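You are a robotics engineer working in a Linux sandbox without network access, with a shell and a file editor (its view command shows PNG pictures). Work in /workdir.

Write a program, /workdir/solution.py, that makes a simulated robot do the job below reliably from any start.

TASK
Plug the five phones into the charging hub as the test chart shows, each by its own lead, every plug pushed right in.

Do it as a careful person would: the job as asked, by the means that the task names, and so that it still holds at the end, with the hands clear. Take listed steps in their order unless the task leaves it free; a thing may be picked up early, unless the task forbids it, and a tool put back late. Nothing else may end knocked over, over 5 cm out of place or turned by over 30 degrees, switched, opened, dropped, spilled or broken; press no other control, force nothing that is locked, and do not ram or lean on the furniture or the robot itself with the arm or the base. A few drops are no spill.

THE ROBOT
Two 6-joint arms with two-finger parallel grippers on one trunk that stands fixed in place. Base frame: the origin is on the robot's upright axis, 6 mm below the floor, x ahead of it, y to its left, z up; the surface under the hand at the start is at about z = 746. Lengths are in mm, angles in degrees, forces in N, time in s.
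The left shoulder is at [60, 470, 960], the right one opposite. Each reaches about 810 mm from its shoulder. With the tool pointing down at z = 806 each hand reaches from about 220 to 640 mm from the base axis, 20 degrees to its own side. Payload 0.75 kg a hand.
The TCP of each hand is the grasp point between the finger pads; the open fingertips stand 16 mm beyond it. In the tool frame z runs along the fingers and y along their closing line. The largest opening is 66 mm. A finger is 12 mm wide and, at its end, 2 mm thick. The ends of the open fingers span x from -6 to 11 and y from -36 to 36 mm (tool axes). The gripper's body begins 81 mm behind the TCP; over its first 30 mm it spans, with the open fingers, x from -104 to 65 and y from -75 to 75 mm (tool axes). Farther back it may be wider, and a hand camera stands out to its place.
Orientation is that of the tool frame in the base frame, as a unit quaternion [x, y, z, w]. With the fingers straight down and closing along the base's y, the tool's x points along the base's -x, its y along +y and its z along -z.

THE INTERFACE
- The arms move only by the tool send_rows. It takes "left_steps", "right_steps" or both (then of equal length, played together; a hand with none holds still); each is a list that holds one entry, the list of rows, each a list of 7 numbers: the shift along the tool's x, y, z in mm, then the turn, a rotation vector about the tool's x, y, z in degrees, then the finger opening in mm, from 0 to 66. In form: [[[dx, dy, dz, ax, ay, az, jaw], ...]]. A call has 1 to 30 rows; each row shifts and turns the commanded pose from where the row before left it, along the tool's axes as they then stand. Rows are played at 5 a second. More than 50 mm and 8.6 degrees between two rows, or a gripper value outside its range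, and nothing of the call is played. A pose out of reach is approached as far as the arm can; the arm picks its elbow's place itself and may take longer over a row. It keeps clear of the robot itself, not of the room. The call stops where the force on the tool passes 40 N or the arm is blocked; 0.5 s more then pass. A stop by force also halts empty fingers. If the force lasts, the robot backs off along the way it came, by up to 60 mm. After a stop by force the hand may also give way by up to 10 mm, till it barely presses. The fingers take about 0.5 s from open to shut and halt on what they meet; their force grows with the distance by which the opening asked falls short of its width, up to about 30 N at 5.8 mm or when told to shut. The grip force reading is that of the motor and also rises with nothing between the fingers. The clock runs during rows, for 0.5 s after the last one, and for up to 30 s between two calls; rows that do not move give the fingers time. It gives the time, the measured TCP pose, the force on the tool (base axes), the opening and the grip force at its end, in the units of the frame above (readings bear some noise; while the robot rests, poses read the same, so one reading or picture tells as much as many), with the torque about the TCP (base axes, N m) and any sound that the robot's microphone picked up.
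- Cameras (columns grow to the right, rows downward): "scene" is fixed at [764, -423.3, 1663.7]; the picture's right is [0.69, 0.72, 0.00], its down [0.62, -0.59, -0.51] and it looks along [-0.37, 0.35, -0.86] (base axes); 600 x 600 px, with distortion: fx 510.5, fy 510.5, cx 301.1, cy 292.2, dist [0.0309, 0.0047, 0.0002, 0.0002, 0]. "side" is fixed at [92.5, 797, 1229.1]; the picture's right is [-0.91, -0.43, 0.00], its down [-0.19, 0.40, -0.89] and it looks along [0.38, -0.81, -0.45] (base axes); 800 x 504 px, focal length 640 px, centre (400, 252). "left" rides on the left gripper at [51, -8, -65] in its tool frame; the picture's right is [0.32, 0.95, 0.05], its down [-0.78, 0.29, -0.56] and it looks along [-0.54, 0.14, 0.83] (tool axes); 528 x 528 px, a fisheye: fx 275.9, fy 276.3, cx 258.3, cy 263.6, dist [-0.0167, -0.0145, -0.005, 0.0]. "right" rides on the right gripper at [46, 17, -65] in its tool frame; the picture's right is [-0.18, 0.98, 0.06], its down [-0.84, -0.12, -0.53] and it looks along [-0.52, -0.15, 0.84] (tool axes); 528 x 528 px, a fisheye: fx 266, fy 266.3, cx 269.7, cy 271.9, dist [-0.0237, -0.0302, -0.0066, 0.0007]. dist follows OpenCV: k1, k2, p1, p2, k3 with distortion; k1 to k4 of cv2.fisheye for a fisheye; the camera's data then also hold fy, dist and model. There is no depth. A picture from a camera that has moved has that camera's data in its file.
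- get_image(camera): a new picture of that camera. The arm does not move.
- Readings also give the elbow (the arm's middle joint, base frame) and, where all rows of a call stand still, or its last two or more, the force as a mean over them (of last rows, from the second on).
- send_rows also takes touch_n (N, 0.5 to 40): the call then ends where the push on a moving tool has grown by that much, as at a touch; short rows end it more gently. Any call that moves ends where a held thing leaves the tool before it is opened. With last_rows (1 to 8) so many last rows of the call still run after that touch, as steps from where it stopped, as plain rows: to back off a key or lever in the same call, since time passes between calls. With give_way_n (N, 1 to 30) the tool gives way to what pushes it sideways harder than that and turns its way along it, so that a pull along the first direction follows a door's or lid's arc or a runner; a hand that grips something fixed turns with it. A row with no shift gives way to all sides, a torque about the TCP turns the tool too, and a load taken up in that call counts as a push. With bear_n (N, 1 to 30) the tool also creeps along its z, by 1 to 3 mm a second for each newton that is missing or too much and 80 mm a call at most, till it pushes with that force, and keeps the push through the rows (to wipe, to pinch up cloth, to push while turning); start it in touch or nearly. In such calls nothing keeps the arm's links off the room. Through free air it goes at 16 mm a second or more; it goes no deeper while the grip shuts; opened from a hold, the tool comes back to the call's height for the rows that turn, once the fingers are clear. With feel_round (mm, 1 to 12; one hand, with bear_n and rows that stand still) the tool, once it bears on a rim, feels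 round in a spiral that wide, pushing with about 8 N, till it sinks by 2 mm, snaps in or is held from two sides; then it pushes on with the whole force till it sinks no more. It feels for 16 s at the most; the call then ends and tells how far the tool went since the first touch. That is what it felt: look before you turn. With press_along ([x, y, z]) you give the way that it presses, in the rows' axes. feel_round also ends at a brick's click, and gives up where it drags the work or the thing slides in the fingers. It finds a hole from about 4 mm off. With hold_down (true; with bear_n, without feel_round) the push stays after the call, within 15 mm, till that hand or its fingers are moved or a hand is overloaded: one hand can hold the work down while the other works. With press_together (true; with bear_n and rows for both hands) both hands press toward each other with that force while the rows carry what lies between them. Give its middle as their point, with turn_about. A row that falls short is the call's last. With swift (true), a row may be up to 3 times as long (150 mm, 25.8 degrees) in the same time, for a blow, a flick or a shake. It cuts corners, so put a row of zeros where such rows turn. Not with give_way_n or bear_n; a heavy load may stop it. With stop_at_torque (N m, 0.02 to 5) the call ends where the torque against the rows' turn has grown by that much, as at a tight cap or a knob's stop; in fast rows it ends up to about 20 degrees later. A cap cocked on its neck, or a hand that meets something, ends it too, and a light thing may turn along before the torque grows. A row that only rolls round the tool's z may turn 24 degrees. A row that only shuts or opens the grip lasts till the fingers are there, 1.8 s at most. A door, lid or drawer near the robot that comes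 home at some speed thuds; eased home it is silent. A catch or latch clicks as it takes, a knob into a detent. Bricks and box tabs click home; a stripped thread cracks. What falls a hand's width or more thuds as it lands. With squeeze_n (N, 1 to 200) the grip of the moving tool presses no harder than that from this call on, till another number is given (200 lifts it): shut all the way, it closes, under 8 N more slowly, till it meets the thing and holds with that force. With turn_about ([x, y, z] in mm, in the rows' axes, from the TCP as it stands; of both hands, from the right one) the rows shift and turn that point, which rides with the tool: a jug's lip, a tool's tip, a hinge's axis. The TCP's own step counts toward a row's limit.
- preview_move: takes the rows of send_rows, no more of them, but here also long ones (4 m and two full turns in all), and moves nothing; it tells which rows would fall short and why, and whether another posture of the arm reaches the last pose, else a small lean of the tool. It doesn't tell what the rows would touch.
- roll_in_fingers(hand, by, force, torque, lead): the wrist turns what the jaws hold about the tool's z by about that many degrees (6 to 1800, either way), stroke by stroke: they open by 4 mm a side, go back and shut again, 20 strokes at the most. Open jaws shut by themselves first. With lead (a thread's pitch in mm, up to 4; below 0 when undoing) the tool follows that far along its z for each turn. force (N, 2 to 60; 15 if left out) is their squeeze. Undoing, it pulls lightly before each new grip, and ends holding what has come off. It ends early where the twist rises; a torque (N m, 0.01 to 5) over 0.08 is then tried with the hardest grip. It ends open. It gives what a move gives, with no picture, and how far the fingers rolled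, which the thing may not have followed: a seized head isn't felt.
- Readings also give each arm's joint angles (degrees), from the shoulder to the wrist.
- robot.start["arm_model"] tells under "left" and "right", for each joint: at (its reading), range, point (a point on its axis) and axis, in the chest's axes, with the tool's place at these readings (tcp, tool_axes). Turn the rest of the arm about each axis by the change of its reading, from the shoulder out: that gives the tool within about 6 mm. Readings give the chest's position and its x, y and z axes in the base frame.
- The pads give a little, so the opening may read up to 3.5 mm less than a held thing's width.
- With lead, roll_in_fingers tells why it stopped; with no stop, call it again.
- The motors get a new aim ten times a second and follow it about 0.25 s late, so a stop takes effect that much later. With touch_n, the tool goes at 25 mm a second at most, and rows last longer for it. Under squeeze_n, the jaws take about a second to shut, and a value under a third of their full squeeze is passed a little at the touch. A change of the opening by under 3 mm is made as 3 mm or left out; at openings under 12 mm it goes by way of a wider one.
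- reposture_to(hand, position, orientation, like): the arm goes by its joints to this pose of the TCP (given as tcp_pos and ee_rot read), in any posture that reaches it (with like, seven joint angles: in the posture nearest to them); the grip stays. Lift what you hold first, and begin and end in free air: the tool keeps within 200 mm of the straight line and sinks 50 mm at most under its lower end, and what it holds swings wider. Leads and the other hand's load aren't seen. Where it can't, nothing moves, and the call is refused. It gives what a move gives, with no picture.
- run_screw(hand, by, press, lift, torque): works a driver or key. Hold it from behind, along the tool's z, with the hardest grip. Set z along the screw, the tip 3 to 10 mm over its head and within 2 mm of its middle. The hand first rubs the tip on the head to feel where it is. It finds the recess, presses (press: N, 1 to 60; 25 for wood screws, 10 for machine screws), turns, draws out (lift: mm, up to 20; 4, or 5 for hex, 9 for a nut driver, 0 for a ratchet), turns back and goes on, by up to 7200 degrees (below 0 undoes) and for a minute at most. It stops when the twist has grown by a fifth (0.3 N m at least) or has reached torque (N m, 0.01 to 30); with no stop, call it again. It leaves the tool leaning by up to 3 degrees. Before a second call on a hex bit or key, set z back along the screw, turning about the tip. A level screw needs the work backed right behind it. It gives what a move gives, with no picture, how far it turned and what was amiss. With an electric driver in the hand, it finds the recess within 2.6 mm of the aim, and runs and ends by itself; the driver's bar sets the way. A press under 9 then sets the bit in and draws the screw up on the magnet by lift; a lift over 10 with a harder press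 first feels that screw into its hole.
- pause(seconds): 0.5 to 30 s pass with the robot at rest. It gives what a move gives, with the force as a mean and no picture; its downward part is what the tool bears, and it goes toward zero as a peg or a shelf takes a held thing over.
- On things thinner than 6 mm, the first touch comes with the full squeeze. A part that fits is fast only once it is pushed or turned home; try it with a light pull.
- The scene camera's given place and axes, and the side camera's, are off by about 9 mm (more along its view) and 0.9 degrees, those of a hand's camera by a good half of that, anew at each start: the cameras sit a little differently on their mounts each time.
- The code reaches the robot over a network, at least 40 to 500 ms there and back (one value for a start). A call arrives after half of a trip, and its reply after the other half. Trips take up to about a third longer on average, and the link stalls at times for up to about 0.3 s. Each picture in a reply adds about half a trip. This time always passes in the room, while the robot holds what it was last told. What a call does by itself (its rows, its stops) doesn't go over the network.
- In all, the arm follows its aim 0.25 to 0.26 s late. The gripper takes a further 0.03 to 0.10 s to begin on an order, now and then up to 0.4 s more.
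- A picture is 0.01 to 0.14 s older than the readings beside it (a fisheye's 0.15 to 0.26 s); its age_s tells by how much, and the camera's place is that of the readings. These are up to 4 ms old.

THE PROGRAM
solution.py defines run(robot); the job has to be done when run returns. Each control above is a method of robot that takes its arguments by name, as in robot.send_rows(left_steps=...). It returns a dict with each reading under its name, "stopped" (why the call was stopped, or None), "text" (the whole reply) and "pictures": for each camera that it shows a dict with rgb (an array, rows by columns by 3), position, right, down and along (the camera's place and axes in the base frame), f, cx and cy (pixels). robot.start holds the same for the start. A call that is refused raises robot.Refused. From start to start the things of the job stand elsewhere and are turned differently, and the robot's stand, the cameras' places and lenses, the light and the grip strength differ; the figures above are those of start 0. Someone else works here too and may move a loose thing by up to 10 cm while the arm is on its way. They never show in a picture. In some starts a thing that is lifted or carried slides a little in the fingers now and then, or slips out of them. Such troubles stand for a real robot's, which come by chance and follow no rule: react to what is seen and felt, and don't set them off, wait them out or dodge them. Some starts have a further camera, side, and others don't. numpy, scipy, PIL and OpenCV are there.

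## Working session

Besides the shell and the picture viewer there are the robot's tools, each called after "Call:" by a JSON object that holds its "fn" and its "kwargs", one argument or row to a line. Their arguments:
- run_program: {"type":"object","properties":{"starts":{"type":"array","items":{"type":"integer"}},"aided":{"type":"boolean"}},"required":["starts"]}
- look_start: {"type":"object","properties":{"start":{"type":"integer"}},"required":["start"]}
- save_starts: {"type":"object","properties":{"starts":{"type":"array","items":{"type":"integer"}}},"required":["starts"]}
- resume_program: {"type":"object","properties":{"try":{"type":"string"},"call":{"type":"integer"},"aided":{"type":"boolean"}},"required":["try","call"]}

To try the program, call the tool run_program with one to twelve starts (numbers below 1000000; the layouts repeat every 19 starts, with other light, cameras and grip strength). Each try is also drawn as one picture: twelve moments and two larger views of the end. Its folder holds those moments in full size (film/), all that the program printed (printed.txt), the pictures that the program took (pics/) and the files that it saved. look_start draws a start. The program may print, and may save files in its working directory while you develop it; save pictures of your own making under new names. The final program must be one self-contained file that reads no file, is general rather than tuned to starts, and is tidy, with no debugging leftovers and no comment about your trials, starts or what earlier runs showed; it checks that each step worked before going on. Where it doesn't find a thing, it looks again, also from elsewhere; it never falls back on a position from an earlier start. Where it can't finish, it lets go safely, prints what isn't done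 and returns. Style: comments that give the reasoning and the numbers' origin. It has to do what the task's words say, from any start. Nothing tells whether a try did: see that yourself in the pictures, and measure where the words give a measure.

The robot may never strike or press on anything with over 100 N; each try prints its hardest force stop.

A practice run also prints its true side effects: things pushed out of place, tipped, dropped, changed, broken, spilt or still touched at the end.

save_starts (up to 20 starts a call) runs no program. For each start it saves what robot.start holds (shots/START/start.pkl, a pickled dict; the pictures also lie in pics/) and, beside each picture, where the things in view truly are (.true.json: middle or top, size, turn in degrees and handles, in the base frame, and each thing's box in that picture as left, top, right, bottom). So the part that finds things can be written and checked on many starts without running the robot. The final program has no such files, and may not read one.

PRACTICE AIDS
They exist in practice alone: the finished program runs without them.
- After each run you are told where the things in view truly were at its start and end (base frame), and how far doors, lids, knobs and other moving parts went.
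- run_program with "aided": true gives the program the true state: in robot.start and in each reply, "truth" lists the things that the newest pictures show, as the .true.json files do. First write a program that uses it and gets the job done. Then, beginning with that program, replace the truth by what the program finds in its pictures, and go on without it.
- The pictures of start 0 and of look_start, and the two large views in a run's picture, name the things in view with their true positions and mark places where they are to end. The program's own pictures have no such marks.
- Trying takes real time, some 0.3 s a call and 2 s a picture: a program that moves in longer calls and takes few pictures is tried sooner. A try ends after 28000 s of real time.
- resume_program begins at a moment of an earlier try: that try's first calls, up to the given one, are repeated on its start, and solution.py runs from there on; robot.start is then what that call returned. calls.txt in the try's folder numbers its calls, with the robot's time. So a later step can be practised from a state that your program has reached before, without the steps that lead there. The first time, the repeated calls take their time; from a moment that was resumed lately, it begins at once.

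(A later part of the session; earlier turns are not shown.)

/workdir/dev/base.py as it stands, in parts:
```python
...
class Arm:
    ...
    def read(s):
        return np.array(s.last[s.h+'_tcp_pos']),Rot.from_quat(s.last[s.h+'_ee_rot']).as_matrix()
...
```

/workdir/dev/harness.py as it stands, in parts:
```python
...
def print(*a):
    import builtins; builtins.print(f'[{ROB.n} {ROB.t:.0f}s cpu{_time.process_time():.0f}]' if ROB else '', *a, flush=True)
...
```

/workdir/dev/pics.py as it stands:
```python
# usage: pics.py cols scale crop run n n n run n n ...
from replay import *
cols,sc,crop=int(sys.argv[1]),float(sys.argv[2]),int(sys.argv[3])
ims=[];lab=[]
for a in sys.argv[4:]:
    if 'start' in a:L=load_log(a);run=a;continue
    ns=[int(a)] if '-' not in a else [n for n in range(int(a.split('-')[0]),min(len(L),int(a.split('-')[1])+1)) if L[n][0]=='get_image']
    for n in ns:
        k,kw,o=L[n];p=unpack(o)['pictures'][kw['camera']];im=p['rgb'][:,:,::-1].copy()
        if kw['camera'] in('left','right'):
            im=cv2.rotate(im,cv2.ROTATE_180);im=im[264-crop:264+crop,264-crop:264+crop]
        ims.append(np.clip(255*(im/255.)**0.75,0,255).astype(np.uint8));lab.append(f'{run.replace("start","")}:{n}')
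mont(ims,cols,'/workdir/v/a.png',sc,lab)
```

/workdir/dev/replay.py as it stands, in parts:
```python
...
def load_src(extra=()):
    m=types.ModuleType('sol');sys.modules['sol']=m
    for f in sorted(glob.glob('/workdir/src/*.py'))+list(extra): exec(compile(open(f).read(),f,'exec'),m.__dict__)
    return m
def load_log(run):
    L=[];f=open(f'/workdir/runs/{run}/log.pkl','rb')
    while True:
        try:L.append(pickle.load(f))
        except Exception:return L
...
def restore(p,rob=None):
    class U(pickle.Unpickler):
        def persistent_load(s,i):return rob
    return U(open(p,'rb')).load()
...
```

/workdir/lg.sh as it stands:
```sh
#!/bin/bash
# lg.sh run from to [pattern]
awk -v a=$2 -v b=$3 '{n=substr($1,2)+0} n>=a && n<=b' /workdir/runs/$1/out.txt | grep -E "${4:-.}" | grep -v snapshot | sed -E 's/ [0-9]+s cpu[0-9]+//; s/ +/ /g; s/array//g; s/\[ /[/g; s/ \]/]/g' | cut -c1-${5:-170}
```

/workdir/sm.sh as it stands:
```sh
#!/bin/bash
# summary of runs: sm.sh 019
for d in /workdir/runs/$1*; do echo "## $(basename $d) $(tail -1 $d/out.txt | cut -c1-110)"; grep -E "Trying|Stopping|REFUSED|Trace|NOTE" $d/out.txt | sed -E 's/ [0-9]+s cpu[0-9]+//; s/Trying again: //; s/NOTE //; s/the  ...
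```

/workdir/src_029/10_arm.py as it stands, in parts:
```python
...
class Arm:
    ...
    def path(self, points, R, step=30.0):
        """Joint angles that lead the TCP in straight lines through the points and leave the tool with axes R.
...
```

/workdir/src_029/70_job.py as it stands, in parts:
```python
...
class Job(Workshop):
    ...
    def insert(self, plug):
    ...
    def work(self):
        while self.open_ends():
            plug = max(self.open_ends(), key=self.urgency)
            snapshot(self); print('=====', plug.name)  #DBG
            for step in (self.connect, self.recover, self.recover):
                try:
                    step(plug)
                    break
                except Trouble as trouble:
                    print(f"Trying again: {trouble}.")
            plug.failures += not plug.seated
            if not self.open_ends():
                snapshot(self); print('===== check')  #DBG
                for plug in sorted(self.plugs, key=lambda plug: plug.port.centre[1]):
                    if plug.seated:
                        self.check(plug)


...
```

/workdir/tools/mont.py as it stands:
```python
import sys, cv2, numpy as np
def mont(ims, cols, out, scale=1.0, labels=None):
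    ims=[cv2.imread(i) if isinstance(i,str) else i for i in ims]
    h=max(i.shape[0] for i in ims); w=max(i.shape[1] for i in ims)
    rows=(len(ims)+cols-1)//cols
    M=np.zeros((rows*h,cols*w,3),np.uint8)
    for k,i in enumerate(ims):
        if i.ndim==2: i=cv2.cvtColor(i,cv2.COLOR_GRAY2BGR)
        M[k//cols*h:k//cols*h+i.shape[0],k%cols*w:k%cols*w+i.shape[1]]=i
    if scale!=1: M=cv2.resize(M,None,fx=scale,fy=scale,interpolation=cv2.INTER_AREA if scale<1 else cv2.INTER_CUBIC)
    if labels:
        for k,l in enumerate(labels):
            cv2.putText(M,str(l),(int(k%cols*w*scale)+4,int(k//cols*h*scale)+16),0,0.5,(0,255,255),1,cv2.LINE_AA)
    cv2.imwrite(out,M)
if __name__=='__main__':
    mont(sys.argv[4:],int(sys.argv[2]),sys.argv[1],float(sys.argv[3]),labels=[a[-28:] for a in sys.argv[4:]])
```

Call:
{"fn": "run_program", "kwargs": {
  "starts": [35,31,36,37,38,39,40,41,42,43]
}}

```text
start 35: the program ran to its end; ended at 1034 s after 488 calls; force stops 0; side effects: none; picture: runs/029_start35/film.png
truly, at the start (base frame, mm): red test lead middle [336.0, 198.0, 750.0]; wide red plug middle [469.0, 235.0, 752.0], turned -89.0 degrees; slim red plug middle [452.0, 180.0, 751.0], turned -76.0 degrees; white test lead middle [419.0, 274.0, 751.0]; wide white plug middle [518.0, 246.0, 752.0], turned -107.0 degrees; slim white plug middle [535.0, 196.0, 751.0], turned -106.0 degrees; blue test lead middle [282.0, -165.0, 750.0]; wide blue plug middle [419.0, -252.0, 752.0], turned -122.0 degrees; slim blue plug middle [291.0, -239.0, 751.0], turned -101.0 degrees; yellow test lead middle [578.0, 326.0, 750.0]; wide yellow plug middle [646.0, 213.0, 752.0], turned -166.0 degrees; slim yellow plug middle [618.0, 221.0, 751.0],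 turned -125.0 degrees; grey test lead middle [297.0, -317.0, 750.0]; wide grey plug middle [392.0, -334.0, 752.0], turned -56.0 degrees; slim grey plug middle [424.0, -329.0, 751.0], turned -125.0 degrees; purple phone middle [519.0, -167.0, 815.0], turned -96.0 degrees
truly, at the end (base frame, mm): red test lead middle [316.0, -14.0, 771.0]; wide red plug middle [391.0, 34.0, 771.0], turned -96.0 degrees; slim red plug middle [455.0, 4.0, 814.0], turned -96.0 degrees; white test lead middle [331.0, 78.0, 771.0]; wide white plug middle [386.0, -18.0, 771.0], turned -96.0 degrees; slim white plug middle [463.0, 85.0, 814.0], turned -96.0 degrees; blue test lead middle [295.0, -137.0, 770.0]; wide blue plug middle [381.0, -71.0, 771.0], turned -96.0 degrees; slim blue plug middle [439.0, -159.0, 814.0], turned -96.0 degrees; yellow test lead middle [309.0, -120.0, 768.0]; wide yellow plug middle [376.0, -124.0, 771.0], turned -95.0 degrees; slim yellow plug middle [447.0, -78.0, 814.0], turned -95.0 degrees; grey test lead middle [290.0, -243.0, 770.0]; wide grey plug middle [370.0, -176.0, 771.0], turned -95.0 degrees; slim grey plug middle [431.0, -240.0, 814.0], turned -95.0 degrees; orange phone middle [511.0, -248.0, 815.0], turned -96.0 degrees

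start 31: the program ran to its end; ended at 958 s after 455 calls; force stops 0; side effects: none; picture: runs/029_start31/film.png
truly, at the start (base frame, mm): red test lead middle [564.0, 362.0, 736.0]; wide red plug middle [665.0, 351.0, 738.0], turned -151.0 degrees; slim red plug middle [677.0, 292.0, 737.0], turned -135.0 degrees; white test lead middle [506.0, 247.0, 736.0]; wide white plug middle [661.0, 231.0, 738.0], turned -111.0 degrees; slim white plug middle [576.0, 209.0, 737.0], turned -63.0 degrees; blue test lead middle [283.0, -116.0, 735.0]; wide blue plug middle [418.0, -132.0, 738.0], turned -101.0 degrees; slim blue plug middle [347.0, -219.0, 737.0], turned -171.0 degrees; yellow test lead middle [349.0, 421.0, 735.0]; wide yellow plug middle [494.0, 485.0, 738.0], turned -74.0 degrees; slim yellow plug middle [445.0, 363.0, 737.0], turned -74.0 degrees; grey test lead middle [434.0, -406.0, 736.0]; wide grey plug middle [524.0, -343.0, 738.0], turned -66.0 degrees; slim grey plug middle [572.0, -367.0, 737.0], turned -68.0 degrees; pink phone middle [612.0, 118.0, 804.0], turned -95.0 degrees
truly, at the end (base frame, mm): red test lead middle [382.0, 36.0, 752.0]; wide red plug middle [458.0, 71.0, 759.0], turned -96.0 degrees; slim red plug middle [520.0, 40.0, 803.0], turned -95.0 degrees; white test lead middle [391.0, 111.0, 759.0]; wide white plug middle [454.0, 16.0, 758.0], turned -96.0 degrees; slim white plug middle [528.0, 125.0, 803.0], turned -95.0 degrees; blue test lead middle [364.0, -115.0, 757.0]; wide blue plug middle [449.0, -41.0, 758.0], turned -95.0 degrees; slim blue plug middle [506.0, -131.0, 803.0], turned -95.0 degrees; yellow test lead middle [371.0, -63.0, 757.0]; wide yellow plug middle [443.0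, -96.0, 759.0], turned -95.0 degrees; slim yellow plug middle [513.0, -46.0, 803.0], turned -94.0 degrees; grey test lead middle [354.0, -207.0, 755.0]; wide grey plug middle [439.0, -152.0, 758.0], turned -94.0 degrees; slim grey plug middle [498.0, -217.0, 802.0], turned -94.0 degrees; orange phone middle [583.0, -224.0, 804.0], turned -95.0 degrees

start 36: the program ran to its end; ended at 789 s after 406 calls; force stops 0; side effects: none; picture: runs/029_start36/film.png
truly, at the start (base frame, mm): red test lead middle [322.0, 250.0, 749.0]; wide red plug middle [406.0, 328.0, 751.0], turned -29.0 degrees; slim red plug middle [448.0, 296.0, 750.0], turned -49.0 degrees; white test lead middle [292.0, 170.0, 749.0]; wide white plug middle [399.0, 221.0, 751.0], turned -86.0 degrees; slim white plug middle [428.0, 174.0, 750.0], turned -94.0 degrees; blue test lead middle [323.0, -175.0, 749.0]; wide blue plug middle [423.0, -225.0, 751.0], turned -130.0 degrees; slim blue plug middle [408.0, -292.0, 750.0], turned -142.0 degrees; yellow test lead middle [472.0, 425.0, 749.0]; wide yellow plug middle [585.0, 478.0, 751.0], turned -76.0 degrees; slim yellow plug middle [608.0, 409.0, 750.0], turned -67.0 degrees; grey test lead middle [516.0, -340.0, 749.0]; wide grey plug middle [630.0, -314.0, 751.0], turned -95.0 degrees; slim grey plug middle [652.0, -339.0, 750.0], turned -85.0 degrees; purple phone middle [546.0, -100.0, 817.0], turned -89.0 degrees
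truly, at the end (base frame, mm): red test lead middle [317.0, 90.0, 768.0]; wide red plug middle [395.0, 95.0, 771.0], turned -89.0 degrees; slim red plug middle [460.0, 71.0, 817.0], turned -90.0 degrees; white test lead middle [326.0, 123.0, 772.0]; wide white plug middle [396.0, 40.0, 771.0], turned -90.0 degrees; slim white plug middle [459.0, 157.0, 816.0], turned -89.0 degrees; blue test lead middle [317.0, -92.0, 770.0]; wide blue plug middle [396.0, -17.0, 771.0], turned -89.0 degrees; slim blue plug middle [462.0, -101.0, 816.0], turned -89.0 degrees; yellow test lead middle [322.0, -16.0, 772.0]; wide yellow plug middle [397.0, -72.0, 772.0], turned -89.0 degrees; slim yellow plug middle [461.0, -15.0, 816.0], turned -89.0 degrees; grey test lead middle [327.0, -208.0, 770.0]; wide grey plug middle [398.0, -128.0, 771.0], turned -89.0 degrees; slim grey plug middle [463.0, -188.0, 816.0], turned -89.0 degrees; orange phone middle [548.0, -186.0, 817.0], turned -89.0 degrees

start 37: the program ran to its end; ended at 877 s after 442 calls; force stops 0; side effects: none; picture: runs/029_start37/film.png
truly, at the start (base frame, mm): red test lead middle [326.0, 396.0, 739.0]; wide red plug middle [436.0, 370.0, 741.0], turned -149.0 degrees; slim red plug middle [438.0, 320.0, 741.0], turned -114.0 degrees; white test lead middle [435.0, 235.0, 739.0]; wide white plug middle [536.0, 272.0, 741.0], turned -115.0 degrees; slim white plug middle [579.0, 202.0, 741.0], turned -95.0 degrees; blue test lead middle [258.0, -253.0, 740.0]; wide blue plug middle [315.0, -124.0, 741.0], turned -41.0 degrees; slim blue plug middle [366.0, -195.0, 741.0], turned -35.0 degrees; yellow test lead middle [572.0, 311.0, 739.0]; wide yellow plug middle [670.0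, 316.0, 741.0], turned -39.0 degrees; slim yellow plug middle [659.0, 210.0, 741.0], turned -96.0 degrees; grey test lead middle [276.0, -341.0, 740.0]; wide grey plug middle [414.0, -356.0, 741.0], turned -48.0 degrees; slim grey plug middle [331.0, -370.0, 741.0], turned -37.0 degrees; purple phone middle [533.0, -132.0, 807.0], turned -96.0 degrees
truly, at the end (base frame, mm): red test lead middle [333.0, 17.0, 764.0]; wide red plug middle [406.0, 78.0, 761.0], turned -96.0 degrees; slim red plug middle [467.0, 47.0, 807.0], turned -95.0 degrees; white test lead middle [340.0, 119.0, 762.0]; wide white plug middle [400.0, 23.0, 761.0], turned -97.0 degrees; slim white plug middle [476.0, 133.0, 807.0], turned -96.0 degrees; blue test lead middle [311.0, -92.0, 753.0]; wide blue plug middle [395.0, -31.0, 761.0], turned -96.0 degrees; slim blue plug middle [449.0, -123.0, 807.0], turned -96.0 degrees; yellow test lead middle [351.0, 3.0, 764.0]; wide yellow plug middle [389.0, -86.0, 761.0], turned -96.0 degrees; slim yellow plug middle [458.0, -38.0, 807.0], turned -95.0 degrees; grey test lead middle [327.0, -151.0, 760.0]; wide grey plug middle [383.0, -140.0, 762.0], turned -96.0 degrees; slim grey plug middle [440.0, -209.0, 807.0], turned -96.0 degrees; orange phone middle [525.0, -217.0, 807.0], turned -96.0 degrees

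start 38: the program ran to its end; ended at 2508 s after 1077 calls; force stops 3, the hardest at 50 N; side effects: none; picture: runs/029_start38/film.png
truly, at the start (base frame, mm): red test lead middle [470.0, 300.0, 749.0]; wide red plug middle [592.0, 390.0, 750.0], turned -76.0 degrees; slim red plug middle [546.0, 339.0, 750.0], turned -24.0 degrees; white test lead middle [299.0, 282.0, 751.0]; wide white plug middle [405.0, 209.0, 750.0], turned -137.0 degrees; slim white plug middle [379.0, 200.0, 750.0], turned -152.0 degrees; blue test lead middle [403.0, -213.0, 749.0]; wide blue plug middle [539.0, -276.0, 750.0], turned -122.0 degrees; slim blue plug middle [429.0, -325.0, 750.0], turned -165.0 degrees; yellow test lead middle [343.0, 326.0, 749.0]; wide yellow plug middle [398.0, 385.0, 750.0], turned -91.0 degrees; slim yellow plug middle [464.0, 407.0, 750.0], turned -70.0 degrees; grey test lead middle [608.0, -371.0, 748.0]; wide grey plug middle [648.0, -277.0, 750.0], turned -62.0 degrees; slim grey plug middle [724.0, -282.0, 750.0], turned -41.0 degrees; pink phone middle [553.0, 121.0, 813.0], turned -84.0 degrees
truly, at the end (base frame, mm): red test lead middle [341.0, 39.0, 765.0]; wide red plug middle [414.0, 47.0, 769.0], turned -85.0 degrees; slim red plug middle [483.0, 32.0, 812.0], turned -83.0 degrees; white test lead middle [345.0, 62.0, 757.0]; wide white plug middle [420.0, -4.0, 770.0], turned -84.0 degrees; slim white plug middle [477.0, 100.0, 752.0], turned -96.0 degrees; blue test lead middle [364.0, -144.0, 762.0]; wide blue plug middle [425.0, -55.0, 768.0], turned -84.0 degrees; slim blue plug middle [499.0, -129.0, 812.0], turned -84.0 degrees; yellow test lead middle [388.0, -31.0, 773.0]; wide yellow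 plug middle [430.0, -106.0, 769.0], turned -83.0 degrees; slim yellow plug middle [491.0, -48.0, 813.0], turned -86.0 degrees; grey test lead middle [373.0, -240.0, 768.0]; wide grey plug middle [436.0, -157.0, 769.0], turned -83.0 degrees; slim grey plug middle [508.0, -209.0, 812.0], turned -84.0 degrees; orange phone middle [587.0, -201.0, 813.0], turned -84.0 degrees

start 39: the program ran to its end; ended at 914 s after 453 calls; force stops 0; side effects: none; picture: runs/029_start39/film.png
truly, at the start (base frame, mm): red test lead middle [501.0, 209.0, 739.0]; wide red plug middle [635.0, 270.0, 741.0], turned -66.0 degrees; slim red plug middle [604.0, 221.0, 740.0], turned -65.0 degrees; white test lead middle [332.0, 171.0, 739.0]; wide white plug middle [398.0, 252.0, 741.0], turned -61.0 degrees; slim white plug middle [453.0, 251.0, 740.0], turned -53.0 degrees; blue test lead middle [292.0, -272.0, 739.0]; wide blue plug middle [438.0, -244.0, 741.0], turned -84.0 degrees; slim blue plug middle [385.0, -302.0, 740.0], turned -66.0 degrees; yellow test lead middle [403.0, 383.0, 739.0]; wide yellow plug middle [475.0, 402.0, 741.0], turned -117.0 degrees; slim yellow plug middle [560.0, 391.0, 740.0], turned -77.0 degrees; grey test lead middle [358.0, -452.0, 739.0]; wide grey plug middle [471.0, -381.0, 741.0], turned -79.0 degrees; slim grey plug middle [486.0, -469.0, 740.0], turned -99.0 degrees; pink phone middle [588.0, 126.0, 807.0], turned -94.0 degrees
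truly, at the end (base frame, mm): red test lead middle [365.0, 23.0, 758.0]; wide red plug middle [435.0, 77.0, 761.0], turned -95.0 degrees; slim red plug middle [498.0, 46.0, 807.0], turned -93.0 degrees; white test lead middle [369.0, 110.0, 762.0]; wide white plug middle [431.0, 21.0, 761.0], turned -95.0 degrees; slim white plug middle [504.0, 132.0, 806.0], turned -94.0 degrees; blue test lead middle [343.0, -109.0, 759.0]; wide blue plug middle [427.0, -35.0, 761.0], turned -94.0 degrees; slim blue plug middle [486.0, -125.0, 806.0], turned -94.0 degrees; yellow test lead middle [349.0, -61.0, 760.0]; wide yellow plug middle [423.0, -90.0, 762.0], turned -94.0 degrees; slim yellow plug middle [492.0, -40.0, 806.0], turned -94.0 degrees; grey test lead middle [341.0, -217.0, 761.0]; wide grey plug middle [419.0, -147.0, 761.0], turned -94.0 degrees; slim grey plug middle [480.0, -211.0, 807.0], turned -94.0 degrees; orange phone middle [564.0, -217.0, 807.0], turned -94.0 degrees

start 40: the program ran to its end; ended at 833 s after 424 calls; force stops 0; side effects: none; picture: runs/029_start40/film.png
truly, at the start (base frame, mm): red test lead middle [473.0, 240.0, 741.0]; wide red plug middle [578.0, 315.0, 744.0], turned -64.0 degrees; slim red plug middle [595.0, 277.0, 743.0], turned -64.0 degrees; white test lead middle [301.0, 166.0, 741.0]; wide white plug middle [421.0, 215.0, 744.0], turned -83.0 degrees; slim white plug middle [432.0, 149.0, 743.0], turned -77.0 degrees; blue test lead middle [326.0, -291.0, 741.0]; wide blue plug middle [428.0, -220.0, 744.0], turned -98.0 degrees; slim blue plug middle [467.0, -333.0, 743.0], turned -100.0 degrees; yellow test lead middle [308.0, 315.0, 741.0]; wide yellow plug middle [335.0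, 443.0, 744.0], turned -37.0 degrees; slim yellow plug middle [428.0, 386.0, 743.0], turned -55.0 degrees; grey test lead middle [555.0, -356.0, 741.0]; wide grey plug middle [656.0, -236.0, 744.0], turned -40.0 degrees; slim grey plug middle [643.0, -343.0, 743.0], turned -18.0 degrees; pink phone middle [546.0, 161.0, 808.0], turned -84.0 degrees
truly, at the end (base frame, mm): red test lead middle [349.0, 105.0, 761.0]; wide red plug middle [403.0, 90.0, 764.0], turned -86.0 degrees; slim red plug middle [473.0, 68.0, 807.0], turned -83.0 degrees; white test lead middle [340.0, 118.0, 756.0]; wide white plug middle [410.0, 34.0, 764.0], turned -84.0 degrees; slim white plug middle [465.0, 152.0, 807.0], turned -84.0 degrees; blue test lead middle [354.0, -117.0, 762.0]; wide blue plug middle [416.0, -22.0, 764.0], turned -84.0 degrees; slim blue plug middle [492.0, -98.0, 807.0], turned -84.0 degrees; yellow test lead middle [350.0, -76.0, 761.0]; wide yellow plug middle [422.0, -77.0, 764.0], turned -84.0 degrees; slim yellow plug middle [483.0, -15.0, 808.0], turned -84.0 degrees; grey test lead middle [363.0, -211.0, 763.0]; wide grey plug middle [428.0, -133.0, 764.0], turned -84.0 degrees; slim grey plug middle [501.0, -181.0, 808.0], turned -83.0 degrees; pink phone middle [547.0, 161.0, 808.0], turned -84.0 degrees

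start 41: the program ran to its end; ended at 889 s after 440 calls; force stops 0; side effects: none; picture: runs/029_start41/film.png
truly, at the start (base frame, mm): red test lead middle [396.0, 341.0, 747.0]; wide red plug middle [514.0, 393.0, 749.0], turned -62.0 degrees; slim red plug middle [492.0, 363.0, 747.0], turned -117.0 degrees; white test lead middle [339.0, 108.0, 746.0]; wide white plug middle [356.0, 235.0, 748.0], turned -16.0 degrees; slim white plug middle [429.0, 206.0, 747.0], turned -32.0 degrees; blue test lead middle [272.0, -235.0, 746.0]; wide blue plug middle [423.0, -219.0, 748.0], turned -75.0 degrees; slim blue plug middle [347.0, -239.0, 747.0], turned -72.0 degrees; yellow test lead middle [290.0, 521.0, 747.0]; wide yellow plug middle [407.0, 474.0, 748.0], turned -93.0 degrees; slim yellow plug middle [366.0, 431.0, 747.0], turned -154.0 degrees; grey test lead middle [440.0, -349.0, 746.0]; wide grey plug middle [554.0, -266.0, 748.0], turned -54.0 degrees; slim grey plug middle [563.0, -385.0, 747.0], turned -101.0 degrees; pink phone middle [499.0, 137.0, 808.0], turned -87.0 degrees
truly, at the end (base frame, mm): red test lead middle [278.0, 48.0, 765.0]; wide red plug middle [353.0, 83.0, 769.0], turned -88.0 degrees; slim red plug middle [426.0, 54.0, 808.0], turned -87.0 degrees; white test lead middle [296.0, 50.0, 766.0]; wide white plug middle [356.0, 28.0, 768.0], turned -89.0 degrees; slim white plug middle [422.0, 133.0, 808.0], turned -87.0 degrees; blue test lead middle [340.0, -38.0, 761.0]; wide blue plug middle [359.0, -28.0, 768.0], turned -86.0 degrees; slim blue plug middle [434.0, -102.0, 808.0], turned -88.0 degrees; yellow test lead middle [298.0, -88.0, 764.0]; wide yellow plug middle [362.0, -83.0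, 768.0], turned -88.0 degrees; slim yellow plug middle [430.0, -24.0, 808.0], turned -86.0 degrees; grey test lead middle [300.0, -212.0, 766.0]; wide grey plug middle [364.0, -138.0, 768.0], turned -87.0 degrees; slim grey plug middle [438.0, -182.0, 808.0], turned -86.0 degrees; orange phone middle [516.0, -177.0, 808.0], turned -87.0 degrees

start 42: the program ran to its end; ended at 1083 s after 485 calls; force stops 0; side effects: none; picture: runs/029_start42/film.png
truly, at the start (base frame, mm): red test lead middle [549.0, 332.0, 747.0]; wide red plug middle [687.0, 364.0, 750.0], turned -82.0 degrees; slim red plug middle [630.0, 216.0, 749.0], turned -146.0 degrees; white test lead middle [414.0, 259.0, 747.0]; wide white plug middle [558.0, 257.0, 750.0], turned -125.0 degrees; slim white plug middle [481.0, 135.0, 749.0], turned -117.0 degrees; blue test lead middle [368.0, -234.0, 747.0]; wide blue plug middle [506.0, -289.0, 750.0], turned -126.0 degrees; slim blue plug middle [442.0, -291.0, 749.0], turned -126.0 degrees; yellow test lead middle [402.0, 429.0, 747.0]; wide yellow plug middle [497.0, 445.0, 750.0], turned -62.0 degrees; slim yellow plug middle [542.0, 422.0, 749.0], turned -102.0 degrees; grey test lead middle [529.0, -360.0, 749.0]; wide grey plug middle [642.0, -322.0, 750.0], turned -128.0 degrees; slim grey plug middle [605.0, -369.0, 749.0], turned -134.0 degrees; purple phone middle [581.0, -142.0, 815.0], turned -94.0 degrees
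truly, at the end (base frame, mm): red test lead middle [374.0, 88.0, 770.0]; wide red plug middle [445.0, 66.0, 771.0], turned -95.0 degrees; slim red plug middle [509.0, 32.0, 814.0], turned -94.0 degrees; white test lead middle [377.0, 101.0, 771.0]; wide white plug middle [441.0, 9.0, 770.0], turned -94.0 degrees; slim white plug middle [515.0, 117.0, 814.0], turned -94.0 degrees; blue test lead middle [366.0, -138.0, 764.0]; wide blue plug middle [437.0, -48.0, 770.0], turned -93.0 degrees; slim blue plug middle [498.0, -137.0, 814.0], turned -93.0 degrees; yellow test lead middle [366.0, -60.0, 767.0]; wide yellow plug middle [434.0, -104.0, 770.0], turned -94.0 degrees; slim yellow plug middle [503.0, -52.0, 814.0], turned -94.0 degrees; grey test lead middle [386.0, -257.0, 769.0]; wide grey plug middle [430.0, -161.0, 770.0], turned -94.0 degrees; slim grey plug middle [492.0, -221.0, 814.0], turned -93.0 degrees; orange phone middle [576.0, -227.0, 815.0], turned -94.0 degrees

start 43: the program ran to its end; ended at 907 s after 447 calls; force stops 0; side effects: none; picture: runs/029_start43/film.png
truly, at the start (base frame, mm): red test lead middle [531.0, 392.0, 734.0]; wide red plug middle [638.0, 346.0, 735.0], turned -87.0 degrees; slim red plug middle [654.0, 377.0, 734.0], turned -84.0 degrees; white test lead middle [422.0, 172.0, 733.0]; wide white plug middle [436.0, 306.0, 735.0], turned -1.0 degrees; slim white plug middle [497.0, 254.0, 734.0], turned -10.0 degrees; blue test lead middle [383.0, -219.0, 733.0]; wide blue plug middle [484.0, -131.0, 735.0], turned -52.0 degrees; slim blue plug middle [513.0, -259.0, 734.0], turned -109.0 degrees; yellow test lead middle [417.0, 501.0, 733.0]; wide yellow plug middle [532.0,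 498.0, 735.0], turned -118.0 degrees; slim yellow plug middle [546.0, 474.0, 734.0], turned -84.0 degrees; grey test lead middle [381.0, -329.0, 733.0]; wide grey plug middle [515.0, -331.0, 735.0], turned -114.0 degrees; slim grey plug middle [475.0, -424.0, 734.0], turned -106.0 degrees; purple phone middle [624.0, -38.0, 798.0], turned -83.0 degrees
truly, at the end (base frame, mm): red test lead middle [383.0, 153.0, 755.0]; wide red plug middle [455.0, 132.0, 754.0], turned -83.0 degrees; slim red plug middle [524.0, 116.0, 797.0], turned -84.0 degrees; white test lead middle [388.0, 159.0, 752.0]; wide white plug middle [462.0, 79.0, 754.0], turned -83.0 degrees; slim white plug middle [514.0, 198.0, 797.0], turned -83.0 degrees; blue test lead middle [402.0, -61.0, 752.0]; wide blue plug middle [468.0, 26.0, 754.0], turned -83.0 degrees; slim blue plug middle [544.0, -47.0, 797.0], turned -83.0 degrees; yellow test lead middle [412.0, -41.0, 751.0]; wide yellow plug middle [474.0, -26.0, 754.0], turned -83.0 degrees; slim yellow plug middle [534.0, 34.0, 798.0], turned -83.0 degrees; grey test lead middle [413.0, -154.0, 755.0]; wide grey plug middle [481.0, -79.0, 754.0], turned -83.0 degrees; slim grey plug middle [553.0, -129.0, 798.0], turned -83.0 degrees; pink phone middle [595.0, 207.0, 798.0], turned -83.0 degrees
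```

```bash
cd /workdir; ./sm.sh 029 40 | grep -v "put down" | cut -c1-100
```

```text
## 029_start31 [455 958s cpu88] All five phones are plugged in as the chart shows.
## 029_start35 [488 1034s cpu84] All five phones are plugged in as the chart shows.
[274] slim white has shifted in fingers.
[362] missed slim grey [-1.15 0. ] [-2.58 0.93 -3.43]
## 029_start36 [406 788s cpu77] All five phones are plugged in as the chart shows.
## 029_start37 [442 877s cpu83] All five phones are plugged in as the chart shows.
## 029_start38 [1077 2508s cpu155] Not plugged in: the slim white plug.
[119] right STOP: held thing left tool; commanded pose is now measured o
[227] wide yellow has shifted in fingers.
[242] blocked [-0.19 -3.2 6.77] [-5.3 3.3 12.5]
[244] slim white is hemmed in.
[459] blocked [-2.94 3.35 5.62] [-3.3 3.6 8.9]
[461] slim yellow is hemmed in.
[559] slim yellow does not stay where it can be taken.
[635] right arm does not reach [292. 89].
[645] right arm does not reach [292. 89].
[657] haul slim yellow [297.8 88.31 751.76] [278.53 98.97 751.76] -30 [3
[742] check slim white False []
[752] haul slim white [456.8 92.83 751.76] [410.82 70.92 751.76] 15 [362
[756] blocked [-2.28 -1.35 11.04] [-14.3 14.6 22.5]
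[760] left STOP: force on tool passed its limit at 50 N (readings are fr
[775] haul slim white [455.99 92.8 751.76] [410.53 70.97 751.76] 15 [362
[783] blocked [-0.27 -1.33 9.74] [-8.6 11.3 15. ]
[787] left STOP: force on tool passed its limit at 49 N (readings are fr
[816] haul slim white [456.69 92.9 751.76] [373.07 -3.38 751.76] 0 [332.
[825] left STOP: force on tool passed its limit at 44 N (readings are fr
[853] haul slim white [456.61 92.97 751.76] [377.07 -0.38 751.76] -15 [3
[892] haul slim white [456.58 92.84 751.76] [323.07 13.62 751.76] 0 [293
[918] slim white was not gripped cleanly.
[941] check wide white False []
[953] check wide red False [np.float64(1.1159694376696168), np.float64(1
[963] missed wide red [0.44 -0.03] [ 7.53 0.49 -0.2 ]
[978] missed wide red [0.93 0. ] [2.15 0.1 0.13]
[988] missed wide red [0.93 0.9 ] [2.18 1.36 1.3 ]
[998] missed wide red [0.93 -0.9 ] [ 4.8 0.52 -0.11]
## 029_start39 [453 914s cpu79] All five phones are plugged in as the chart shows.
## 029_start40 [424 833s cpu75] All five phones are plugged in as the chart shows.
## 029_start41 [440 889s cpu72] All five phones are plugged in as the chart shows.
## 029_start42 [485 1083s cpu90] All five phones are plugged in as the chart shows.
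## 029_start43 [447 907s cpu80] All five phones are plugged in as the chart shows.
```

```bash
cd /workdir; ./lg.sh 029_start38 105 745 'NOTE|Trying|shut|====' 110 | sed 's/Trying again//; s/the //g; s/ plug//; s/NOTE //' | tr '\n' '|' | cut -c1-6000; ./lg.sh 029_start38 118 120 'ROBOT' 400
```

```text
[107] ===== wide blue|[116] shut [1.03 0.85 0.74] 14.4|[119] : right arm was stopped (stopped in row 5 (right hand): held thing left tool; th|[122] ===== wide blue|[134] shut [-0.07 0.61 -0.04] 13.9|[137] put down wide blue [450. -270. 751.76] -50 0 1.0|[152] shut [-1.14 0.31 -0.44] 13.9|[167] ===== slim blue|[178] shut [0.14 0.64 -0.32] 10.8|[194] ===== wide yellow|[205] shut [5.17 0.87 -0.61] 13.9|[208] put down wide yellow [360. 120. 751.76] 50 0 1.0|[224] shut [0.53 0.56 0.95] 14.2|[227] : wide yellow has shifted in fingers.|[229] put down wide yellow [360. -150. 751.76] -25 0 1.0|[234] ===== slim white|[242] blocked [-0.19 -3.2 6.77] [-5.3 3.3 12.5]|[244] : slim white is hemmed in.|[244] ===== slim white|[258] shut [1.15 -2.57 0.78] 10.7|[281] ===== wide white|[292] shut [-1.17 2.2 -0.47] 13.9|[308] ===== slim red|[319] shut [0.51 -1. 0.07] 10.8|[339] ===== wide red|[350] shut [0.07 2.8 -0.21] 13.9|[370] ===== wide grey|[380] shut [-0.16 1.01 -0.19] 13.9|[396] ===== slim grey|[407] shut [-1.65 0.55 -0.78] 10.9|[422] ===== slim yellow|[434] shut [1.5 0.12 0.] 5.5|[438] put down slim yellow [360. 120. 751.76] 50 -40 1.0|[459] blocked [-2.94 3.35 5.62] [-3.3 3.6 8.9]|[461] : slim yellow is hemmed in.|[461] ===== slim yellow|[479] shut [-0.29 0.03 -0.81] 11.5|[482] put down slim yellow [330. 90. 751.76] 25 0 1.0|[496] shut [2.26 -2.5 -0.02] 12.2|[499] put down slim yellow [300. 90. 751.76] 25 0 0.96|[515] shut [0.13 0.04 -0.1] 12.0|[518] put down slim yellow [300. 90. 751.76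] 25 0 1.0|[534] shut [-0.87 0.3 -0.06] 12.0|[537] put down slim yellow [330. 90. 751.76] 25 0 1.0|[551] shut [-0.05 1.59 -0.76] 12.2|[554] put down slim yellow [300. 90. 751.76] 25 0 0.97|[559] : slim yellow does not stay where it can be taken.|[559] ===== wide yellow|[571] shut [-0.13 0.55 -0.22] 13.9|[586] ===== slim yellow|[600] shut [1.3 -2.07 0.84] 12.3|[603] put down slim yellow [300. 90. 751.76] 25 0 1.0|[617] shut [-0.26 -2.1 -0.35] 12.2|[620] put down slim yellow [300. 90. 751.76] 25 0 1.0|[635] : right arm does not reach [292. 89. 764.].|[636] ===== slim yellow|[645] : right arm does not reach [292. 89. 765.].|[646] ===== slim yellow|[657] haul slim yellow [297.8 88.31 751.76] [278.53 98.97 751.76] -30 [349.51 230.97 763.76] lef|[662] shut [0.14 2.17 -1.05] 5.0|[676] shut [2.24 -0.14 -0.77] 12.2|[680] put down slim yellow [300. 120. 751.76] 50 0 1.0|[696] shut [0.43 1.49 0.44] 10.9|[712] ===== check|[742] check slim white False []|[742] ===== slim white|
[118] ROBOT: ['stopped in row 5 (right hand): the held thing left the tool; the commanded pose is now the measured one']
```

View /workdir/runs/029_start38/film.png

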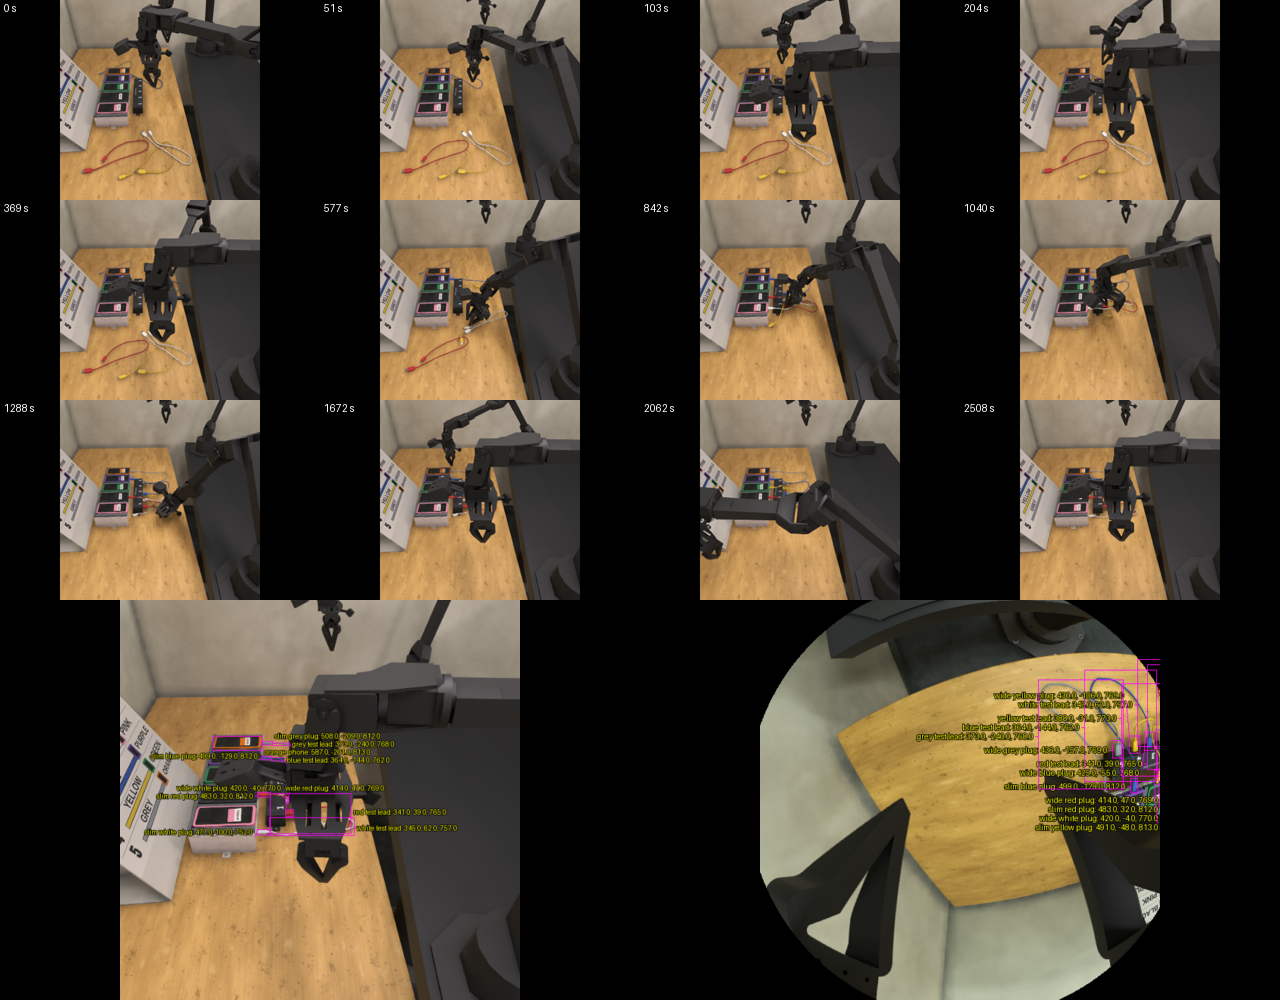

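```bash
cd /workdir; python3 - <<'E'
import sys;sys.path.insert(0,'dev')
from replay import *
L=load_log('029_start38');print([n for n,(k,_,_) in enumerate(L) if k=='get_image' and 105<n<830])
E
cd dev; python3 pics.py 5 0.6 264 029_start38 110-113 123-125 219-221 226-227 236-239 252-255 286-289 294-297 344-347 429-431 437-438 453-456 473-476
```

```text
[107, 109, 112, 125, 127, 130, 137, 146, 148, 155, 170, 172, 174, 181, 197, 199, 208, 216, 220, 227, 229, 237, 239, 247, 249, 261, 284, 286, 288, 295, 311, 313, 322, 342, 344, 346, 353, 374, 376, 383, 399, 401, 403, 410, 426, 428, 430, 438, 448, 451, 454, 465, 467, 469, 471, 482, 490, 492, 499, 507, 511, 518, 526, 530, 537, 545, 547, 554, 563, 565, 567, 574, 590, 592, 594, 603, 611, 613, 620, 628, 632, 639, 643, 649, 651, 653, 655, 657, 668, 670, 672, 680, 688, 692, 699, 715, 717, 719, 721, 723, 725, 727, 730, 732, 734, 736, 738, 740, 742, 744, 746, 748, 750, 752, 763, 765, 767, 769, 771, 773, 775, 790, 792, 794, 796, 798, 800, 802, 804, 806, 808, 810, 813, 816, 828]
```

View /workdir/v/a.png

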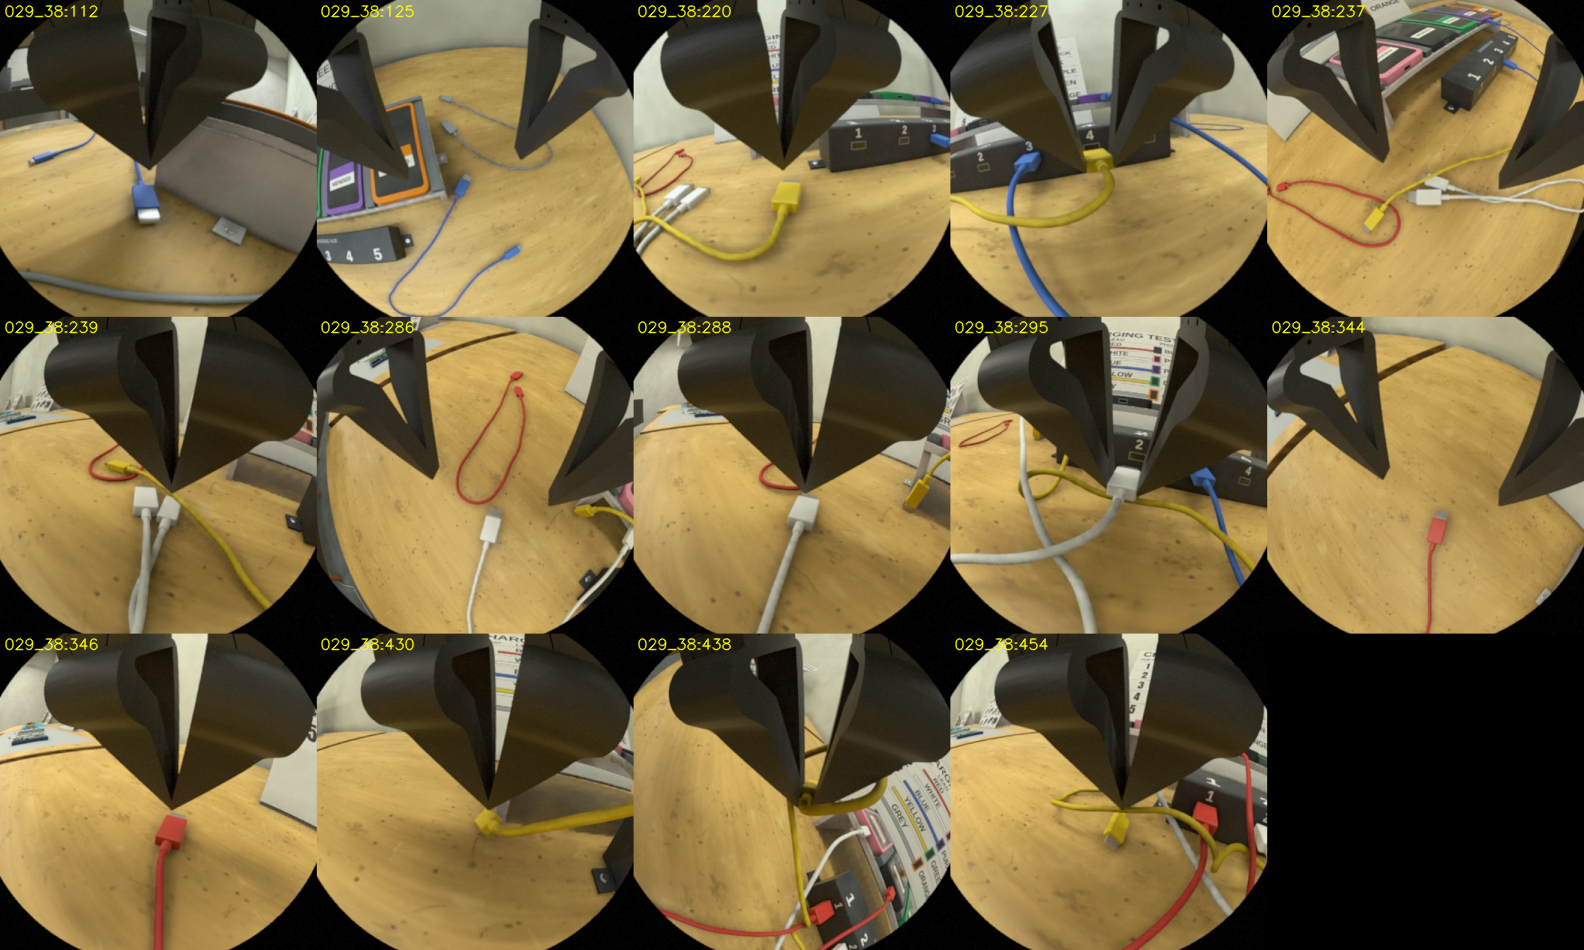

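```bash
cd /workdir/dev; python3 pics.py 5 0.6 264 029_start38 490 492 499 511 518 594 672 692 699 734 740 752 775 816 853
```

```text
(no output)
```

View /workdir/v/a.png

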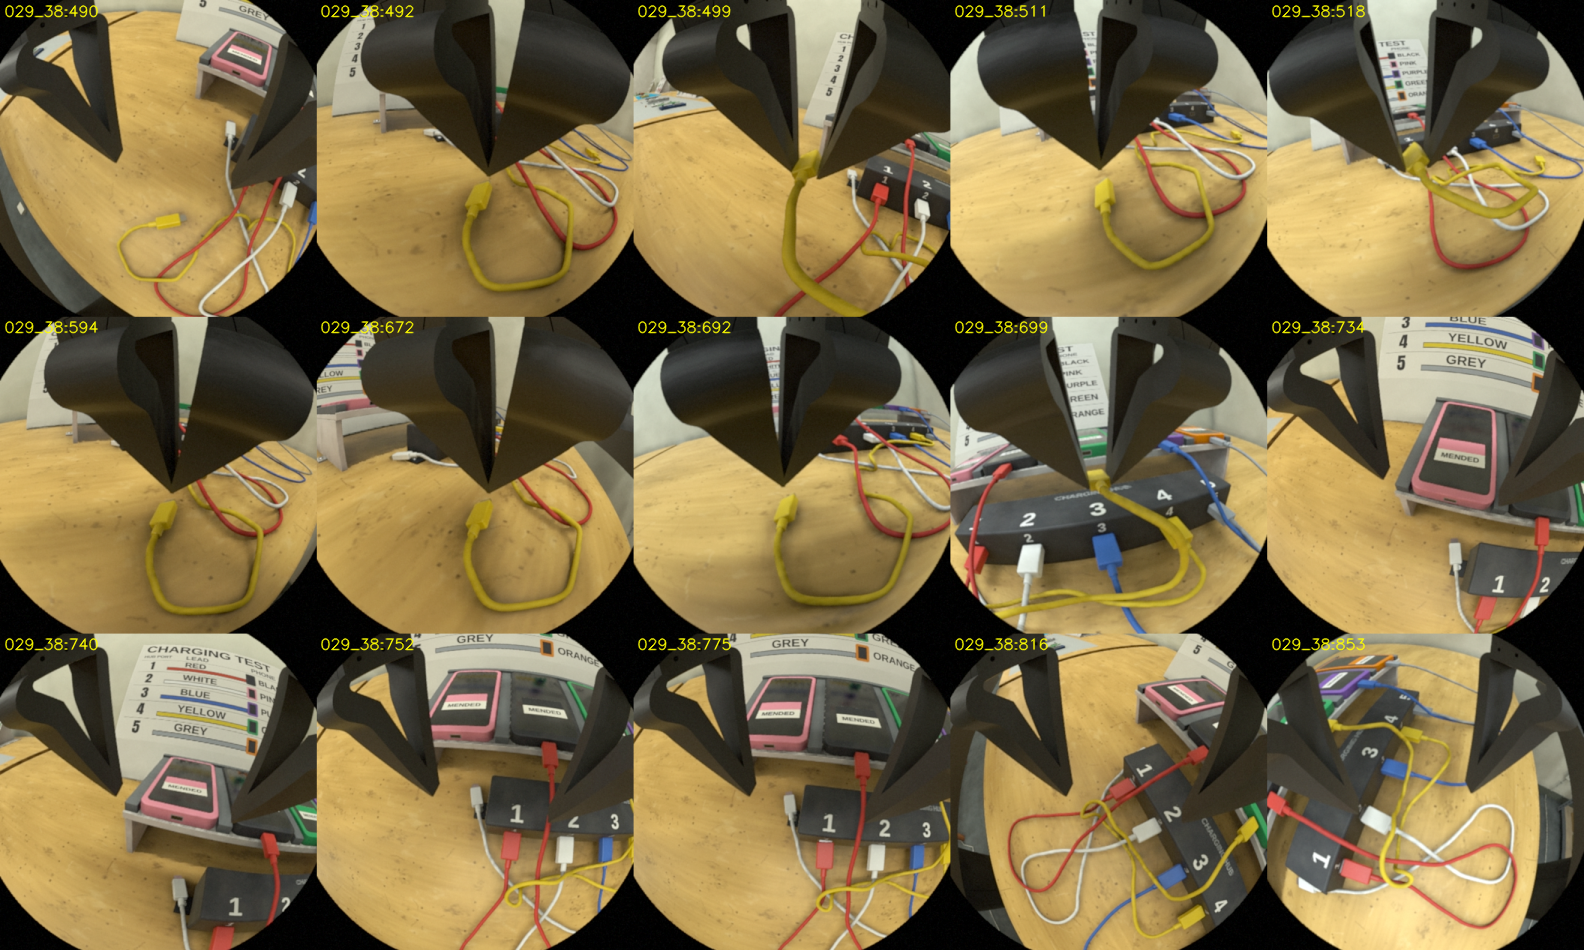

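```bash
cd /workdir/dev; cat > t42.py <<'E'
# grip width against what followed
from replay import *
import re
S=load_src();R=[]
for d in sorted(sum((glob.glob('/workdir/runs/'+a+'_start*') for a in sys.argv[1:]),[])):
    run=os.path.basename(d);T=open(d+'/out.txt').read().split('\n')
    w=restore(sorted(glob.glob(d+'/snap_*'))[0]);W={s.kind:s.width for s in w.shapes};row=[]
    for i,l in enumerate(T):
        if '===== the' in l:kind=l.split('the ')[1].split()[0]
        m=re.search(r'shut \[(.*?)\] ([\d.]+)',l)
        if m:
            nx=next((x for x in T[i+1:] if re.search('fit |put down|Trying|haul',x)),'')
            if ' fit ' not in nx:continue
            f=np.array(re.findall(r'\[([^\]]*)\]',nx)[-1].split(),float);dw=float(m[2])-W[kind]
            row.append([dw,*np.array(m[1].split(),float),*f,int(l[1:].split()[0]),kind=='wide'])
    row=np.array(row)
    for k in(0,1):
        r=row[row[:,-1]==k];med=np.median(r[:,0]);R.append(med)
        for x in r:
            if abs(x[0]-med)>.15 or abs(x[5])>6:print(run,int(x[7]),'wide'*k or 'slim','dw %.2f'%(x[0]-med),'off',x[1:4],'rpy',x[4:7].round())
print(np.array(R).reshape(-1,2).T)
E
python3 t42.py 026 029
```

```text
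026_start27 434 wide dw 0.30 off [-0.48 -2.62  0.08] rpy [ 3. -1. -0.]
026_start32 163 wide dw 0.00 off [0.54 3.51 0.6 ] rpy [-0. -8. -2.]
026_start33 224 slim dw -0.20 off [ 0.43 -2.11 -0.12] rpy [ 4. -0. -2.]
026_start33 305 slim dw -0.20 off [ 1.17 -0.33 -0.14] rpy [-1.  0. -1.]
026_start33 171 wide dw 0.20 off [ 0.08 -0.61 -0.05] rpy [ 1. -1. -0.]
026_start35 289 slim dw 0.00 off [-0.7   2.47 -0.59] rpy [ 2. -9. -1.]
029_start31 272 slim dw 0.00 off [ 1.56 -3.45  1.91] rpy [0. 7. 1.]
029_start35 348 slim dw 0.00 off [-0.19  1.91  0.49] rpy [  0. -12.  -1.]
029_start35 123 wide dw 0.00 off [ 0.28  1.03 -0.48] rpy [-1. 13. -0.]
029_start38 696 slim dw 0.10 off [0.43 1.49 0.44] rpy [ 0.  9. -0.]
029_start38 224 wide dw 0.30 off [0.53 0.56 0.95] rpy [0. 2. 1.]
029_start38 958 wide dw 0.20 off [ 1.7   0.44 -0.62] rpy [ 0. -2.  1.]
029_start38 1032 wide dw 0.00 off [-0.33  2.63 -0.26] rpy [0. 7. 0.]
029_start39 357 wide dw 0.30 off [-0.83  0.   -0.25] rpy [ 2. -1. -1.]
029_start41 294 wide dw 0.30 off [-0.23 -0.73  0.38] rpy [1. 2. 0.]
029_start42 161 slim dw 0.30 off [-0.2   0.34 -0.13] rpy [-0. -3. -1.]
029_start42 335 slim dw 0.30 off [1.11 2.   0.83] rpy [ 0. -0.  0.]
029_start42 252 wide dw 0.30 off [ 0.93 -0.27  0.13] rpy [-0. -1. -1.]
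029_start43 177 slim dw -0.20 off [1.51 2.36 0.61] rpy [ 1. -0.  1.]
029_start43 225 wide dw -0.20 off [ 1.6  -0.52  0.14] rpy [ 0. -1. -1.]
029_start43 301 wide dw -0.20 off [-0.58 -0.58  0.31] rpy [ 0. -0.  0.]
[[-1.   -0.97 -0.92 -1.02 -1.03 -0.96 -0.93 -1.01 -1.01 -1.02 -1.01 -0.91 -0.96 -1.   -0.88 -0.95 -1.15 -0.98]
 [-1.01 -1.04 -1.02 -0.92 -0.94 -1.03 -0.85 -1.01 -0.91 -1.01 -1.02 -0.86 -1.07 -0.91 -1.01 -1.01 -1.12 -1.01]]
```

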